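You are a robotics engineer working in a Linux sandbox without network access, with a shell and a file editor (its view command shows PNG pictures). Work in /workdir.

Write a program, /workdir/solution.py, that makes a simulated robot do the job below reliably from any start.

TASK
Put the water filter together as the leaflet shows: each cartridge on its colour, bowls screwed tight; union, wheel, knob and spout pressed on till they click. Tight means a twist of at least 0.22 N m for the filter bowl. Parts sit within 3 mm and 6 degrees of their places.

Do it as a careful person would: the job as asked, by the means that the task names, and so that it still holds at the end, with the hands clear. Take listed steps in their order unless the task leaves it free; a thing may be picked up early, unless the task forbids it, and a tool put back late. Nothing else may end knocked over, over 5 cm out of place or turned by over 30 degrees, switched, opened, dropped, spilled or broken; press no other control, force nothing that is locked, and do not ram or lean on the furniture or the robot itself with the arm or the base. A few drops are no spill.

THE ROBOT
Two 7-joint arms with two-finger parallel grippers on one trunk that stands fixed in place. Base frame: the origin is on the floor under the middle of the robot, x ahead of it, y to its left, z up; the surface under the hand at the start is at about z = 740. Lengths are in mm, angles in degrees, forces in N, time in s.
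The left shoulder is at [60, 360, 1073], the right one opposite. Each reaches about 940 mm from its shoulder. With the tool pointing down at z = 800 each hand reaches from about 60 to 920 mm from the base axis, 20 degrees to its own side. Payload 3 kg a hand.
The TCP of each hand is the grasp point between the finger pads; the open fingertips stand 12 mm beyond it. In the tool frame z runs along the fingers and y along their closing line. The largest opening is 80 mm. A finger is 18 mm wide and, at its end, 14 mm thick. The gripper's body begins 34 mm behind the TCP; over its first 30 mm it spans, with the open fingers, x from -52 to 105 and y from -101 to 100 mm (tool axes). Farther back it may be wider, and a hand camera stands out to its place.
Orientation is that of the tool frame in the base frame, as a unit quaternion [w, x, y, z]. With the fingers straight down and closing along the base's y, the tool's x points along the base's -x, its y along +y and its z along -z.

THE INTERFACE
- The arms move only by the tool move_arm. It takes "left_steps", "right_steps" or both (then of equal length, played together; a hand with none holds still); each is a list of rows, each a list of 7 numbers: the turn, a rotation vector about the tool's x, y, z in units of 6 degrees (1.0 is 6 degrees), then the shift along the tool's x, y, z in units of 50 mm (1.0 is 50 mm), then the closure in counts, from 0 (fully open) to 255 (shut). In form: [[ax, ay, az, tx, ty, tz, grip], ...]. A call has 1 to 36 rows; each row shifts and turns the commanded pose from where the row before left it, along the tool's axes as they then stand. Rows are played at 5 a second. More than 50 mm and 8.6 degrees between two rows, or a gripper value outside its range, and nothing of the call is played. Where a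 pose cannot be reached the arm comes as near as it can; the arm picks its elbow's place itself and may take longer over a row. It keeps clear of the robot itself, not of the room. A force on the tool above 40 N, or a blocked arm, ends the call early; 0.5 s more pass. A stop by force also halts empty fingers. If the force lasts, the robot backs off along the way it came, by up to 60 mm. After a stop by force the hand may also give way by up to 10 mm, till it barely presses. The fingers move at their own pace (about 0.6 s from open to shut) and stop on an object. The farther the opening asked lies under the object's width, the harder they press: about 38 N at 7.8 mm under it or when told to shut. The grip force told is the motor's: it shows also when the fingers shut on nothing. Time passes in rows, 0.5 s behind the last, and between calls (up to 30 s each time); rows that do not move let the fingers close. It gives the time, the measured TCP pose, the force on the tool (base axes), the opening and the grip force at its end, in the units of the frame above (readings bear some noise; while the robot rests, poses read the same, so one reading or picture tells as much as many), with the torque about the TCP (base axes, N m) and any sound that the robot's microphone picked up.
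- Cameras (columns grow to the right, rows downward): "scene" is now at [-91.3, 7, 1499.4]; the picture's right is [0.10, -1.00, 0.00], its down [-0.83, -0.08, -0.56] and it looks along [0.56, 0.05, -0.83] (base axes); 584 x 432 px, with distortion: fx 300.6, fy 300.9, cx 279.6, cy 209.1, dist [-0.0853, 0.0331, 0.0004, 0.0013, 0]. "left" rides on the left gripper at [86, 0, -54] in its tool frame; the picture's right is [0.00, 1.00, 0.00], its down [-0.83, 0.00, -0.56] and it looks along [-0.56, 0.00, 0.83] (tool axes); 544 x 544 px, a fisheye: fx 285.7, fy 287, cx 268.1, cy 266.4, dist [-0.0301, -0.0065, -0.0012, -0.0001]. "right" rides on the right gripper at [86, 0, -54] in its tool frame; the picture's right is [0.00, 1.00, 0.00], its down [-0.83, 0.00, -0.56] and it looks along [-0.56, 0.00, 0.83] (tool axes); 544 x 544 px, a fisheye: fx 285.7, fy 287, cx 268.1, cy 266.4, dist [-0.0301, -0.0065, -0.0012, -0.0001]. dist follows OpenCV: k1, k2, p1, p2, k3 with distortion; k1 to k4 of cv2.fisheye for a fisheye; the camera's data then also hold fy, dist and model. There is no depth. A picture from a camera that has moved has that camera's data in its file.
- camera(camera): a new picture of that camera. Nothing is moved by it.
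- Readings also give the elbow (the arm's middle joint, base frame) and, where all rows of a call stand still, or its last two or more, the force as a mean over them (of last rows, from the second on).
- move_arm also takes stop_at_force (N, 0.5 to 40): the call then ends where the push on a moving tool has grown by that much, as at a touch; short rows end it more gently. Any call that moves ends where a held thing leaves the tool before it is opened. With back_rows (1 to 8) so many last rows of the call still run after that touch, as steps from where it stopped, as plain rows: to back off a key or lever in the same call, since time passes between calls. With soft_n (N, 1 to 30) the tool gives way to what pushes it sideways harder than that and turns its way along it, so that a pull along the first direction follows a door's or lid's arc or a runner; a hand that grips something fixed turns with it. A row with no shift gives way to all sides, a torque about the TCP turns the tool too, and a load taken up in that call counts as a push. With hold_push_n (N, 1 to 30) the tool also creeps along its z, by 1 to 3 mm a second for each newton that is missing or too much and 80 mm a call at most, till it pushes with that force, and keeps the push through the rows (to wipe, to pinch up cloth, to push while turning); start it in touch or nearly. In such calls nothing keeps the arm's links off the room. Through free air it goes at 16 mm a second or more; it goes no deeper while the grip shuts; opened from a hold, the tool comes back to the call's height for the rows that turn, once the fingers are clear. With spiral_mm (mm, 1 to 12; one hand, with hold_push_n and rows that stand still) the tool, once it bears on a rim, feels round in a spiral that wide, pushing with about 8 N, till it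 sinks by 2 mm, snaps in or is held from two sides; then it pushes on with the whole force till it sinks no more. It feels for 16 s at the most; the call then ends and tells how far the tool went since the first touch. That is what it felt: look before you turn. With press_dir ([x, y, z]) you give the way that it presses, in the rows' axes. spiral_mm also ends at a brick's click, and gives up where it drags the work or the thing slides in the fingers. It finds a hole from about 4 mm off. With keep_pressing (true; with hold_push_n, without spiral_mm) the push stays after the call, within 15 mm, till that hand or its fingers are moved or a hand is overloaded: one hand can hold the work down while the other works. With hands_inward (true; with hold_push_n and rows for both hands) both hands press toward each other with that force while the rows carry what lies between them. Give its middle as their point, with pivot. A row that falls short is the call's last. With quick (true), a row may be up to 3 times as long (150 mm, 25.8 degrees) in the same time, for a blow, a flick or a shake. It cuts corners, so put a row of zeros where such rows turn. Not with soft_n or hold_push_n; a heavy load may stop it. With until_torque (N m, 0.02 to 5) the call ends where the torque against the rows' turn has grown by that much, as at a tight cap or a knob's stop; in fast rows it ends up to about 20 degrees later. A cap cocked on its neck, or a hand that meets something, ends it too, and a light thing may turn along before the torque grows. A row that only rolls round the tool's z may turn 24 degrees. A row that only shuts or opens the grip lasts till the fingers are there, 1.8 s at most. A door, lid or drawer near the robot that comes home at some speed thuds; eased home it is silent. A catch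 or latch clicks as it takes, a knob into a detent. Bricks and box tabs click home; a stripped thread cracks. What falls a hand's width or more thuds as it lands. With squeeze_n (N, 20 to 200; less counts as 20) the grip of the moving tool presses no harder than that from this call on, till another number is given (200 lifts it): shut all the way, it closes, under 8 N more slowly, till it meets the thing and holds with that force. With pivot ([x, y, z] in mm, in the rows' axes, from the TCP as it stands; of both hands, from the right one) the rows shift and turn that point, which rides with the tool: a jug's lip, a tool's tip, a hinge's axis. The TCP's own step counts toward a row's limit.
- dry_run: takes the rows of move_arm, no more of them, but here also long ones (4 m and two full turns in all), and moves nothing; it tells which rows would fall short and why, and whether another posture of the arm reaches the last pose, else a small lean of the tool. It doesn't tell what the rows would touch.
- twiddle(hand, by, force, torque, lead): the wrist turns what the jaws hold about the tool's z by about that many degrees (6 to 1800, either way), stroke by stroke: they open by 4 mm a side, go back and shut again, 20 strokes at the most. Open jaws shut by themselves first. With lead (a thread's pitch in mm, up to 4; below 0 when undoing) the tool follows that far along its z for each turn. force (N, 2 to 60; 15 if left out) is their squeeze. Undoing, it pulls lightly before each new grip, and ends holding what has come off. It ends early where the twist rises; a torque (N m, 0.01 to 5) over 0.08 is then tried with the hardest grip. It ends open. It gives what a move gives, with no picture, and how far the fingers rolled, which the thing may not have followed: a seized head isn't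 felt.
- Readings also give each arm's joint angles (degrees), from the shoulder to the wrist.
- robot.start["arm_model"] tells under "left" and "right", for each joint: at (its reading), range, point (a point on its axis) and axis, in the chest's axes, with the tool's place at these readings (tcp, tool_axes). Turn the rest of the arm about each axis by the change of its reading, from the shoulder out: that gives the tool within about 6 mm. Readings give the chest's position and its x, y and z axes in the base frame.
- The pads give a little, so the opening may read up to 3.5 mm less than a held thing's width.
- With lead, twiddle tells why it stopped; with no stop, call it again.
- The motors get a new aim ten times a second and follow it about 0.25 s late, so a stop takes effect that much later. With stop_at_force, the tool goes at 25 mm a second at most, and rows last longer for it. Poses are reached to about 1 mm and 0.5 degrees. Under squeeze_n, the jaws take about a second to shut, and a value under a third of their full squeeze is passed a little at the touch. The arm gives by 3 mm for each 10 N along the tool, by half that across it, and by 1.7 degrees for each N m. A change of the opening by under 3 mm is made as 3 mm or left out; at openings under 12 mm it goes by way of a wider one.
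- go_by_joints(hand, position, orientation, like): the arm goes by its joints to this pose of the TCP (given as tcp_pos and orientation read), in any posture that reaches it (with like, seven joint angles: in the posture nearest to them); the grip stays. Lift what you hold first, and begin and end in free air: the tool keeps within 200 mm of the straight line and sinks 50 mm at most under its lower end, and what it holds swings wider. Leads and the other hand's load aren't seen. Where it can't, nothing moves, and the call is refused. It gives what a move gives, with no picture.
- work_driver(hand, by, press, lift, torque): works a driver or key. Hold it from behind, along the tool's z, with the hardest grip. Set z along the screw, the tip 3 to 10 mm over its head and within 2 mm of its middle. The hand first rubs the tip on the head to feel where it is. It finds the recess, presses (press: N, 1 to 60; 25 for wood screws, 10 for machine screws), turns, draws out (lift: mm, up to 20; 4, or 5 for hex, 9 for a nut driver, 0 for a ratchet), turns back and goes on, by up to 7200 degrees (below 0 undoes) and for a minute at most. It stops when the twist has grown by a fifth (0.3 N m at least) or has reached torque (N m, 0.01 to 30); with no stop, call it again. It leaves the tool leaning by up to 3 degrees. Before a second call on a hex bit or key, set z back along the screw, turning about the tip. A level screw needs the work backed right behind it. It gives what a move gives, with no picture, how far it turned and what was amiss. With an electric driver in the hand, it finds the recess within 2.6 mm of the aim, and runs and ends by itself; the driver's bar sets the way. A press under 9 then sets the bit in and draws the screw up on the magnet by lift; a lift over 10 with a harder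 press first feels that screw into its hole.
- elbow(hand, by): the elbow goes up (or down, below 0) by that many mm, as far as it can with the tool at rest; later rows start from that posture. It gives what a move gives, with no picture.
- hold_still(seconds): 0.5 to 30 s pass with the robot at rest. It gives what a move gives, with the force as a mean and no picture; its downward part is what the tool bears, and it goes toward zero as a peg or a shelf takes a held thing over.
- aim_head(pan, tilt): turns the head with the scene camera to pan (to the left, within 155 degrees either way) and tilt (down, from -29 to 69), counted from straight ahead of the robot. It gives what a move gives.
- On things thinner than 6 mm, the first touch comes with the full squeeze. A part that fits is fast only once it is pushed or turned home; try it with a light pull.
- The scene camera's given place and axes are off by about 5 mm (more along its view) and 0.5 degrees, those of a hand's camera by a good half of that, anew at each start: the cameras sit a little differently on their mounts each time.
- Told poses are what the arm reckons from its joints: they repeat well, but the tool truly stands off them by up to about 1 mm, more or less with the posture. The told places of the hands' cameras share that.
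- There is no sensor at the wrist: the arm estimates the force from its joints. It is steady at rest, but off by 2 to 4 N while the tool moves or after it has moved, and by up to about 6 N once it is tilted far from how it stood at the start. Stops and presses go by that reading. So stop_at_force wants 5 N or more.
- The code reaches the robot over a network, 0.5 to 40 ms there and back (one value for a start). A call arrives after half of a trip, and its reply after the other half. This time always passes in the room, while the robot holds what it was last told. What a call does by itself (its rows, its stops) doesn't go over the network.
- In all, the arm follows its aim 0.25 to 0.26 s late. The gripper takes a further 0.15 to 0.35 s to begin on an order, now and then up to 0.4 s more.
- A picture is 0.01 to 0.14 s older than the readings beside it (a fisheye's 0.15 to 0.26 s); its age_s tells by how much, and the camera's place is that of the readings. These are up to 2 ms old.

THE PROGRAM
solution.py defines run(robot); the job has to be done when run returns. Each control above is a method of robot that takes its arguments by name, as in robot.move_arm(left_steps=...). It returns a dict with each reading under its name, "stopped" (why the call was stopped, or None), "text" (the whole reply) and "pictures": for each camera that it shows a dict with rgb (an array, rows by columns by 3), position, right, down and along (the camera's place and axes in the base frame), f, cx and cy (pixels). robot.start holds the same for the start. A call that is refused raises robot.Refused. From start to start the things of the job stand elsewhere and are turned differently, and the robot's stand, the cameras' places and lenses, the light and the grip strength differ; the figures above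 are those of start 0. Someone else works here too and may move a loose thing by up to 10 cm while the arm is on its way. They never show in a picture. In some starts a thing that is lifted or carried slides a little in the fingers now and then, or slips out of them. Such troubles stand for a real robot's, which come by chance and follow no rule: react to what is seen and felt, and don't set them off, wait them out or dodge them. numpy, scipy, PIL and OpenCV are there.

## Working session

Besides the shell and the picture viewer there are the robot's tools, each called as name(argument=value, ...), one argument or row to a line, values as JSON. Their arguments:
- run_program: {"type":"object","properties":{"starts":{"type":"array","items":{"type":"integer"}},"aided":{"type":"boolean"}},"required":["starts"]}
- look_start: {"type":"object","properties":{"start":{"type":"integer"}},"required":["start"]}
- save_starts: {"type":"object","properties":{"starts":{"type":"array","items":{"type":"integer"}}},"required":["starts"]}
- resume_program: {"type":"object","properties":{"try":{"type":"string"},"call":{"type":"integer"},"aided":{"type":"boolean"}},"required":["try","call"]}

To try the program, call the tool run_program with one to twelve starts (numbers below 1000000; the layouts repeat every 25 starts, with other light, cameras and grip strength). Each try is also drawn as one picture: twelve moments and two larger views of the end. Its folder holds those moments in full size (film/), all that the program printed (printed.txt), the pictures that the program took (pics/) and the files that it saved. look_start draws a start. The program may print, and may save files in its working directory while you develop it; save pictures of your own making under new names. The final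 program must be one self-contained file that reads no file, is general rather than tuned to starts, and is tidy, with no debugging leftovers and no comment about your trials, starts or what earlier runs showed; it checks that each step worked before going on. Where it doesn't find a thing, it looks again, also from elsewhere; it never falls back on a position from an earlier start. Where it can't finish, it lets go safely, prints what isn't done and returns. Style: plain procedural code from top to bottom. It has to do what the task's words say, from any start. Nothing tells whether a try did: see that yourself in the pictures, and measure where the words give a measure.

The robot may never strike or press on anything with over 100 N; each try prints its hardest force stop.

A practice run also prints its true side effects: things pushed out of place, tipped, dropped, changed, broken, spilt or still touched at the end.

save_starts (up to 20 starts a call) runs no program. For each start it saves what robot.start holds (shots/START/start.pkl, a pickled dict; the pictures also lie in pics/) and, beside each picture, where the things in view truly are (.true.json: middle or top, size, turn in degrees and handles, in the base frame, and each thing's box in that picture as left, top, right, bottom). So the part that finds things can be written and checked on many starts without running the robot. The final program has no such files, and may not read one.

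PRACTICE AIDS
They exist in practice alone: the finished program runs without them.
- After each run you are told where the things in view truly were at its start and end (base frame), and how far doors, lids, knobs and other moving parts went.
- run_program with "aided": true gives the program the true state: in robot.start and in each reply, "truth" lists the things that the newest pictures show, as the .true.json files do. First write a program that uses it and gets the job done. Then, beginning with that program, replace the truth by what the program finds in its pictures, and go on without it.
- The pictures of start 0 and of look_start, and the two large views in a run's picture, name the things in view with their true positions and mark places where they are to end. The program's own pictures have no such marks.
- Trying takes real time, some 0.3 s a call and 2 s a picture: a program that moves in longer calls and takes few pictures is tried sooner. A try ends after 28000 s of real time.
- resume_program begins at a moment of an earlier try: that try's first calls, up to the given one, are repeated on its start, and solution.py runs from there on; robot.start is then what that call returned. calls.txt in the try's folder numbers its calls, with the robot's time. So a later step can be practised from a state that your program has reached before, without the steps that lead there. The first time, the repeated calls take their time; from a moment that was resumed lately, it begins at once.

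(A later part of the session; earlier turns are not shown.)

```bash
cd /workdir; ls; wc -l src/*.py
```

```text
all_true.txt
build.py
dev
mode.txt
pics
runs
shots
solution.py
spoil.txt
src
start0
tools_list.py
    38 src/05_debug.py
    80 src/10_geometry.py
   129 src/20_shapes.py
   111 src/30_kit.py
   175 src/40_camera.py
   351 src/45_find.py
   155 src/50_arm.py
   130 src/55_room.py
   158 src/60_look.py
   235 src/70_plan.py
   219 src/80_handle.py
   264 src/85_fit.py
    90 src/90_job.py
  2135 total
Added (before run 036): watch_load/side_view stereo, floors, ON_BASE search, nudge, TIGHT_GAP; stop.txt now holds a step name to stop at. Planned: two-hand handover for upside-down parts / lying spout.
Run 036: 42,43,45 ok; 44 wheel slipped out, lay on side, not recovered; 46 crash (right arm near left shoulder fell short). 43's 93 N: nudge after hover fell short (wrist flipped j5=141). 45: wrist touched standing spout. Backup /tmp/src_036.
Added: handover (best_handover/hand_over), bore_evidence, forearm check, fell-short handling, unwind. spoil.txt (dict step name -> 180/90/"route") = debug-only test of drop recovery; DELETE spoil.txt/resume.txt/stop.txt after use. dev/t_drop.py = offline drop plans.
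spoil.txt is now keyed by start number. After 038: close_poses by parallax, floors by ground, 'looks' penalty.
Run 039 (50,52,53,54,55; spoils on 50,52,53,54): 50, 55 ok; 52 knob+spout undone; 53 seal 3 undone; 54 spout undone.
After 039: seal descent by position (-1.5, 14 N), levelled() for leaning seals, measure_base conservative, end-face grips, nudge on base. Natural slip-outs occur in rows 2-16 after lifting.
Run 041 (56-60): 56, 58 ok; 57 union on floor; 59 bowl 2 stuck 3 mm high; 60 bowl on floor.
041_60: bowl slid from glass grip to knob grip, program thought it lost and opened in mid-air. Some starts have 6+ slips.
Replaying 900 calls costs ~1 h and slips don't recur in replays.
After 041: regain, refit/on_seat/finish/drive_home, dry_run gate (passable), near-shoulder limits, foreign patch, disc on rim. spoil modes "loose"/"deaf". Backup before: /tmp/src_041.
```

```bash
cd /workdir; cat src/90_job.py src/85_fit.py
```

```text
# ---------------------------------------------------------------------------
# The job.
# ---------------------------------------------------------------------------

TRIES = 16


def refute(cell, thing):
    """Takes note that a thing isn't what it seemed, or can't be got at."""
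    thing.pop("fast", None)
    cell["refuted"].append(thing)
    cell["unsure"] = True


def shift_part(cell, step, move):
    """Takes the load to its seat or to a stop on the way there; tells whether it is fitted."""
    hand, seat = move["hand"], seat_of(cell, step)
    back_off(cell, hand)
    spoil_carry(cell, step, hand, move)  #DEBUG
    if "meeting" in move and hand_over(cell, move):
        hand, move["from"] = OTHER[hand], pose_of([*middle_of(move["thing"])[:2], skin_of(move["thing"])[:, 2].min()], move["to"][:3, :3])
    elif "meeting" in move:
        move.update(seats=False, to=move["from"])
    if move["seats"]:
        entered = insert(cell, hand, step, inverse(seat) @ move["to"]) if holds(cell, hand) else None
        if entered is not None:
            return finish(cell, hand, step, drive_home(cell, hand, step, entered))
        cell["unsure"] = True
        cell["missed"] += [(hand, move["to"] @ inverse(cell["held"][hand]["grasp"]))] * holds(cell, hand)
    for _ in range(3):
        if regain(cell, hand):
            put_down(cell, hand, [move["from"]] if move["seats"] else [move["to"], move["from"]])
    cell["held"][hand] = None
    return False


def advance(cell, step):
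    """Makes one move toward a step; tells whether the step is done. What surprises it calls for a new survey."""
    placed = [thing for thing in cell["things"] if "fast" in thing]
    if cell["unsure"] and not placed:
        cell["unsure"] = not survey(cell)
    parts = placed or [thing for thing in cell["things"] if thing["kind"] == step["kind"] and "seat" not in thing]
    if not parts or (cell["unsure"] and not placed):
        cell["unsure"] = True
        return False
    seat = seat_of(cell, step)
    move = plan_move(cell, parts, seat)
    thing = move.get("thing", min(parts, key=lambda part: np.linalg.norm(middle_of(part) - seat[:3, 3])))
    hand = thing["seen by"] = move.get("hand", "left" if middle_of(thing)[1] > 0 else "right")
    thing["looks"] = thing.get("looks", 0) + 1
    views = inspect(cell, hand, thing) if thing.get("misses", 0) < 3 else []
    if not views:
        refute(cell, thing)
        return False
    if placed:
        measure_base(cell, views, thing)
    if thing.get("fast") and sits(cell, step, thing, 4):
        forget(cell, thing)
        return True
    if on_seat(cell, step, thing) and (step["kind"] == "bowl" or cell["refits"] < 2):
        return refit(cell, hand, step, thing, views)
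    thing.pop("fast", None)
    move = plan_move(cell, [thing], seat_of(cell, step))
    move = spoil_plan(cell, step, thing, hand, move)  #DEBUG
    if np.isfinite(move["cost"]): note(step["name"], move["hand"], "cost", move["cost"], "lean", angle_between(move["grip"][:3, 2], -Z), "handover" if "meeting" in move else "seat" if move["seats"] else move["to"][:3, 3], "t", cell["reading"]["time_s"], round(time.time() - DEBUG["t0"]))  #DEBUG
    if not np.isfinite(move["cost"]) and not nudge(cell, thing):
        refute(cell, thing)
    return move.get("hand") == hand and take(cell, move, views) and shift_part(cell, step, move)


def run(robot):
    if "arm_model" not in robot.start: robot.start["arm_model"] = pickle.load(open("/workdir/shots/1/start.pkl", "rb"))["arm_model"]  #DEBUG
    cell = {"robot": robot, "reading": dict(robot.start), "arms": arm_models(robot.start), "opening": dict.fromkeys(SIDE, 80),
            "held": dict.fromkeys(SIDE), "mounts": dict.fromkeys(SIDE, UNCALIBRATED), "base": {"seat": np.eye(4)}, "fitted": [],
            "things": [], "refuted": [], "missed": [], "surveys": 0, "unsure": True, "clicks": 0}
    restore(cell); DEBUG["cell"] = cell; DEBUG["truth0"] = list(robot.start.get("truth", []))  #DEBUG
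    for step in STEPS:
        if [s["name"] for s in STEPS].index(step["name"]) < len(cell["fitted"]): continue  #DEBUG
        if os.path.exists("/workdir/stop.txt") and step["name"] == open("/workdir/stop.txt").read().strip(): keep(cell); return  #DEBUG
        note("==", step["name"], "call", DEBUG.get("calls")); keep(cell)  #DEBUG
        cell["refits"] = 0
        if not any(advance(cell, step) for _ in range(TRIES)):
            break
        cell["fitted"].append({"kind": step["kind"], "seat": step["seat"], "pose": seat_of(cell, step)})
        cell["things"].append(cell["fitted"][-1])
    for hand in SIDE:
        park(cell, hand)
    undone = [step["name"] for step in STEPS[len(cell["fitted"]):]]
    print("Not done: " + ", ".join(undone) if undone else "The filter is assembled.")
    note("END", undone, cell["reading"]["time_s"], round(time.time() - DEBUG["t0"]))  #DEBUG
# ---------------------------------------------------------------------------
# Fitting a part to the base.
# ---------------------------------------------------------------------------

CLICKING = ("union", "wheel", "knob", "spout")
TIGHT = 0.3


def seat_of(cell, step):
    return cell["base"]["pose"] @ step["seat"]


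def measure_base(cell, views, part):
    """Corrects the base's pose by pictures, in which a part hides some of it; tells whether they show it there."""
    before, doubt, others = cell["base"]["pose"], freedoms((1, 1, 0.5), (0, 0, 0.4)), bodies([*cell["things"][1:], part])
    fits = [refine_pose(SHAPES["base"], before, views, doubt, others)]
    fits += [fit_pose(SHAPES["base"], before, views, scale * doubt, others) for scale in (1, 3)]
    pose, matched = max(fits, key=lambda fit: fit[1] - 0.025 * np.linalg.norm((fit[0] - before)[:2] @ [[70, -70], [0, 0], [0, 0], [1, 1]], axis=0).max())
    note("  base", (pose - cell["base"]["pose"])[:3, 3], round(wrap(heading(pose[:3, 0]) - heading(cell["base"]["pose"][:3, 0])), 2), [round(float(f[1]), 2) for f in fits])  #DEBUG
    if matched > DOUBTFUL:
        place_base(cell, pose)
    return matched > DOUBTFUL


def measure_seat(cell, step, views):
    """Where a part has to go: a disc follows the top of its cartridge, which has some play."""
    seat = seat_of(cell, step)
    if step["kind"] == "disc":
        host = min(cell["fitted"][3:6], key=lambda thing: np.linalg.norm(middle_of(thing) - seat[:3, 3]))
        others = bodies(other for other in cell["things"] if other is not host)
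        pose, matched = fit_pose(SHAPES[host["kind"]], host["pose"], views, freedoms((0.7, 0.7, 0), (0.5, 0.5, 0)), others)
        offset = (apply(pose, [0, 0, 85]) - seat[:3, 3]) * [1, 1, 0]
        note("  host", offset, round(matched, 2))  #DEBUG
        if matched > DOUBTFUL and np.linalg.norm(offset) < 4:
            seat = shifted(seat, offset)
    return seat


def height_over(cell, hand, seat):
    return load_pose(cell, hand)[2, 3] - seat[2, 3]


def downward(cell, hand):
    return (tool_of(cell, hand)[:3, :3].T @ -Z).tolist()


def insert(cell, hand, step, spin):
    """Brings the load over its seat and lowers it in, feeling round for it where it misses; gives the seat or None."""
    kind, (entry, release) = step["kind"], ENTRIES[step["kind"]]
    above = carry_over(cell, hand, seat_of(cell, step) @ spin)
    if above is None or not measure_base(cell, [above], load_of(cell, hand)):
        return None
    watched = watch_load(cell, hand, shifted(seat_of(cell, step) @ spin, Z * (entry + 7)))
    for attempt in range(4):
        seat = measure_seat(cell, step, [above]) @ spin
        goal = seat @ inverse(cell["held"][hand]["grasp"])
        over = shifted(goal, Z * max(entry + 7, tool_of(cell, hand)[2, 3] - goal[2, 3] - 10))
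        path = line(tool_of(cell, hand), over, 5) + line(over, shifted(goal, Z * (entry + 7)), 5)
        blocked = follow(cell, hand, in_reach(cell, hand, path), rest=4, stop_at_force=8)
        if blocked:
            note(" blocked", height_over(cell, hand, seat), blocked[:70])  #DEBUG
            back_off(cell, hand, 12, rest=4)
        views = [take_view(cell, hand)]
        if not (holds(cell, hand) and measure_base(cell, views, load_of(cell, hand))):
            return None
        views += [side_view(cell, hand)] if watched else []
        measure_load(cell, hand, views)
        snap(views, [{"kind": kind, "pose": load_pose(cell, hand)}, cell["base"]], "hover")  #DEBUG
        if blocked:
            continue
        seat = measure_seat(cell, step, views) @ spin
        goal = seat @ inverse(cell["held"][hand]["grasp"])
        over = shifted(goal, Z * (entry + 4))
        path = line(tool_of(cell, hand), over, 2) + line(over, shifted(goal, Z * (15 if kind == "seal" else -4)), 1.5 if kind == "seal" else 2)
        cell["clicks"] = 0
        follow(cell, hand, path, stop_at_force=5 if kind == "seal" else 8)
        note(" insert", load_pose(cell, hand)[:3, 3] - seat[:3, 3], cell["reading"][hand + "_wrist_force"], cell["clicks"])  #DEBUG
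        if release < height_over(cell, hand, seat) < entry - 3:
            feel_to(cell, hand, shifted(goal, -8 * Z), 18)
            note(" harder", load_pose(cell, hand)[:3, 3] - seat[:3, 3])  #DEBUG
        elif release < height_over(cell, hand, seat) and attempt > 0:
            follow(cell, hand, [tool_of(cell, hand)], rest=4, hold_push_n=10, spiral_mm=4, press_dir=downward(cell, hand))
            note(" spiral", load_pose(cell, hand)[:3, 3] - seat[:3, 3], cell["reading"]["stopped"])  #DEBUG
        if not holds(cell, hand):
            return None
        if height_over(cell, hand, seat) <= release:
            return seat
        back_off(cell, hand, max(4, entry + 7 - height_over(cell, hand, seat)))
    return None


def pressing_pose(cell, hand, kind, pose, along=None):
    """The tool pose in which the fingertips bear on a part, if need be with their closing line along a direction."""
    grips, widths, leans, _ = grips_of(PRESSES[kind])
    tools = pose @ grips
    costs = (leans[:, None] / 10) ** 2 + np.abs(tools[..., :3, :3] - tool_of(cell, hand)[:3, :3]).max((2, 3))
    if along is not None:
        costs += 12 * (1 - (tools[..., :3, 1] @ unit(along)) ** 2)
    costs = tool_costs(cell, tools, costs, widths, relief_of(cell), 0)[hand]
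    return tools.reshape(-1, 4, 4)[costs.argmin()] if np.isfinite(costs.min()) else None


def press(cell, hand, kind, seat, force):
    """Presses a part home with the tips of the shut fingers; gives how far above its seat they left it."""
    tool = pressing_pose(cell, hand, kind, seat)
    if tool is None:
        return np.inf
    set_jaws(cell, hand, 0)
    if hover(cell, hand, tool, ENTRIES[kind][1] + 6):
        feel_to(cell, hand, shifted(tool, -12 * Z), force, 1.5)
    height = tool_of(cell, hand)[2, 3] - tool[2, 3]
    note(" press", tool_of(cell, hand)[:3, 3] - tool[:3, 3], cell["reading"][hand + "_wrist_force"], cell["clicks"])  #DEBUG
    back_off(cell, hand, 35)
    return height


def work_seal_down(cell, hand, seat, along):
    """Pushes a seal down its neck with a fingertip on either side, circling a little; gives how high it is left."""
    tool = pressing_pose(cell, hand, "seal", seat, along)
    if tool is None:
        return np.inf
    set_jaws(cell, hand, PRESSES["seal"][0][1])
    hover(cell, hand, tool, 21)
    for push in (20, 27, 28):
        middle = shifted(tool, Z * (tool_of(cell, hand)[2, 3] - tool[2, 3]))
        circle = [shifted(middle, turn(Z * angle) @ [1.2, 0, 0]) for angle in range(0, 720, 60)]
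        follow(cell, hand, [*circle, middle], hold_push_n=push)
        height = tool_of(cell, hand)[2, 3] - tool[2, 3]
        note(" work", tool_of(cell, hand)[:3, 3] - tool[:3, 3], cell["reading"][hand + "_wrist_force"])  #DEBUG
        if height < 1:
            break
    back_off(cell, hand, 35)
    return height


def look_at_fit(cell, hand, step, heights=(0,), scale=0.4):
    """The part as a picture from above shows it, looked for at these heights over its seat."""
    set_jaws(cell, hand, max(cell["opening"][hand], 60))
    view = view_from(cell, hand, tool_of(cell, hand))
    measure_base(cell, [view], {"kind": step["kind"], "pose": seat_of(cell, step)})
    guesses = [{"kind": step["kind"], "pose": shifted(seat_of(cell, step), Z * height)} for height in heights]
    found = max((settle(guess, [view], cell["things"], scale) for guess in guesses), key=lambda thing: thing["rating"])
    note(" seen", (found["pose"] - seat_of(cell, step))[:3, 3], check(cell, found), misfit_of(cell, step, found)[1])  #DEBUG
    snap([view], [found], "fit")  #DEBUG
    return found


def misfit_of(cell, step, thing):
    """How far a thing is from a step's seat, in mm and in degrees."""
    seat, pose = seat_of(cell, step), thing["pose"]
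    angle = np.linalg.norm(turn_vector(pose[:3, :3] @ seat[:3, :3].T)) if step["kind"] in KEYED else tilt_of(pose)
    return np.linalg.norm(middle_of(thing) - apply(seat, SHAPES[step["kind"]]["middle"])), angle


def sits(cell, step, thing, slack=2.9):
    distance, angle = misfit_of(cell, step, thing)
    return thing["rating"] > DOUBTFUL and distance < slack and angle < 5


def centre_seal(cell, hand, seat, offset):
    """Nudges a seal that rides on its neck's rim to the middle, with a finger on either side."""
    tool = pressing_pose(cell, hand, "seal", seat, offset)
    if tool is not None:
        set_jaws(cell, hand, 70)
        if hover(cell, hand, tool, 12):
            set_jaws(cell, hand, 57.5)
            set_jaws(cell, hand, 64)
        back_off(cell, hand)


def home_seal(cell, hand, step):
    """Works a seal down to the foot of its neck; gives it as last seen, and whether the fingertips felt it home."""
    along = None
    for _ in range(4):
        home = work_seal_down(cell, hand, seat_of(cell, step), along) < 2
        found = look_at_fit(cell, hand, step, (0, 5, 10, 16), 0.6)
        if found["rating"] < DOUBTFUL or (home and sits(cell, step, found)):
            break
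        offset = (found["pose"] - seat_of(cell, step))[:3, 3]
        along = (found["pose"][:3, 2] if tilt_of(found["pose"]) > 3 else offset) * [1, 1, 0]
        if offset[2] > 8:
            centre_seal(cell, hand, seat_of(cell, step), along)
    return found, home


def screw_tight(cell, hand, seat):
    """Turns the bowl till its twist has twice risen to the torque asked for; a bowl that binds early is undone again."""
    park(cell, OTHER[hand])
    slid = tool_of(cell, hand)[2, 3] - load_pose(cell, hand)[2, 3] - GRIPS["bowl"][0][0][2]
    if slid > 1.5:
        bowl = load_pose(cell, hand)
        set_jaws(cell, hand, cell["held"][hand]["width"] + 8)
        feel_to(cell, hand, shifted(tool_of(cell, hand), -slid * Z), 8)
        cell["held"][hand]["grasp"] = inverse(tool_of(cell, hand)) @ bowl
        note(" regrip", slid, cell["reading"]["stopped"])  #DEBUG
    stops = 0
    for _ in range(5):
        stopped = str(command(cell, "twiddle", hand=hand, by=90 if stops else 900, force=30, torque=TIGHT, lead=3)["stopped"])
        note(" twiddle", height_over(cell, hand, seat), [cell["reading"].get(key) for key in ("fingers rolled", "strokes", hand + "_wrist_torque", hand + "_width")])  #DEBUG
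        stops += "rose to the torque" in stopped
        if stops == 2 or "nothing" in stopped:
            break
    if stops == 2 and height_over(cell, hand, seat) > 2.5:
        command(cell, "twiddle", hand=hand, by=-720, force=40, torque=2 * TIGHT, lead=-3)
        return False
    return stops == 2


def clicked(cell, height):
    """Whether a part has clicked, or else is right down and has stayed so under a second round of pushing."""
    return cell["clicks"] > 0 or (cell["refits"] > 0 and height < 3)


def drive_home(cell, hand, step, seat):
    """Pushes or screws home the load, which stands on its seat, and lets go of it; tells whether that made it fast."""
    kind = step["kind"]
    if spoil_mode(step) == "loose": DEBUG["spoilt"].add(step["name"]); note("SPOIL loose"); let_go(cell, hand, GAP if kind == "bowl" else 7); return False  #DEBUG
    if kind in CLICKING and not cell["clicks"]:
        feel_to(cell, hand, shifted(tool_of(cell, hand), -Z * (28 if kind == "spout" else 16)), 27, 1.5)
        note(" push", load_pose(cell, hand)[:3, 3] - seat[:3, 3], cell["reading"][hand + "_wrist_force"], cell["clicks"])  #DEBUG
    fast = screw_tight(cell, hand, seat) if kind == "bowl" else kind not in CLICKING or clicked(cell, height_over(cell, hand, seat))
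    let_go(cell, hand, GAP if kind == "bowl" else 7)
    return fast


def finish(cell, hand, step, fast):
    """Does with the fingertips what a part on its seat still needs, and looks at it; tells whether it is home and fast."""
    kind = step["kind"]
    if kind == "strainer":
        height = press(cell, hand, kind, seat_of(cell, step), 10)
        fast = height < 4
        if height < -3:
            cell["unsure"] = True
            return False
    for _ in range(2):
        if kind in CLICKING and kind in PRESSES and not cell["clicks"]:
            fast = clicked(cell, press(cell, hand, kind, seat_of(cell, step), 32))
    found, fast = home_seal(cell, hand, step) if kind == "seal" else (look_at_fit(cell, hand, step), fast)
    if fast and sits(cell, step, found):
        return True
    cell["things"].append({**found, "fast": fast})
    return False


def on_seat(cell, step, thing):
    """Whether a thing has entered a step's seat, though perhaps not all the way."""
    offset = middle_of(thing) - apply(seat_of(cell, step), SHAPES[step["kind"]]["middle"])
    return (np.linalg.norm(offset[:2]) < 5 and offset[2] < ENTRIES[step["kind"]][1] + 1
            and misfit_of(cell, step, thing)[1] < (25 if step["kind"] == "seal" else 7))


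def refit(cell, hand, step, thing, views):
    """Goes on with a part that stands loose on its seat; tells whether it is home and fast now."""
    cell.update(clicks=0, refits=cell["refits"] + 1)
    note(" refit")  #DEBUG
    fast = True
    if step["kind"] in ("bowl", "spout"):
        move = plan_move(cell, [thing], seat_of(cell, step))
        if not (np.isfinite(move["cost"]) and take(cell, move, views)):
            return False
        hand = move["hand"]
        fast = drive_home(cell, hand, step, seat_of(cell, step))
    forget(cell, thing)
    return finish(cell, hand, step, fast)
```

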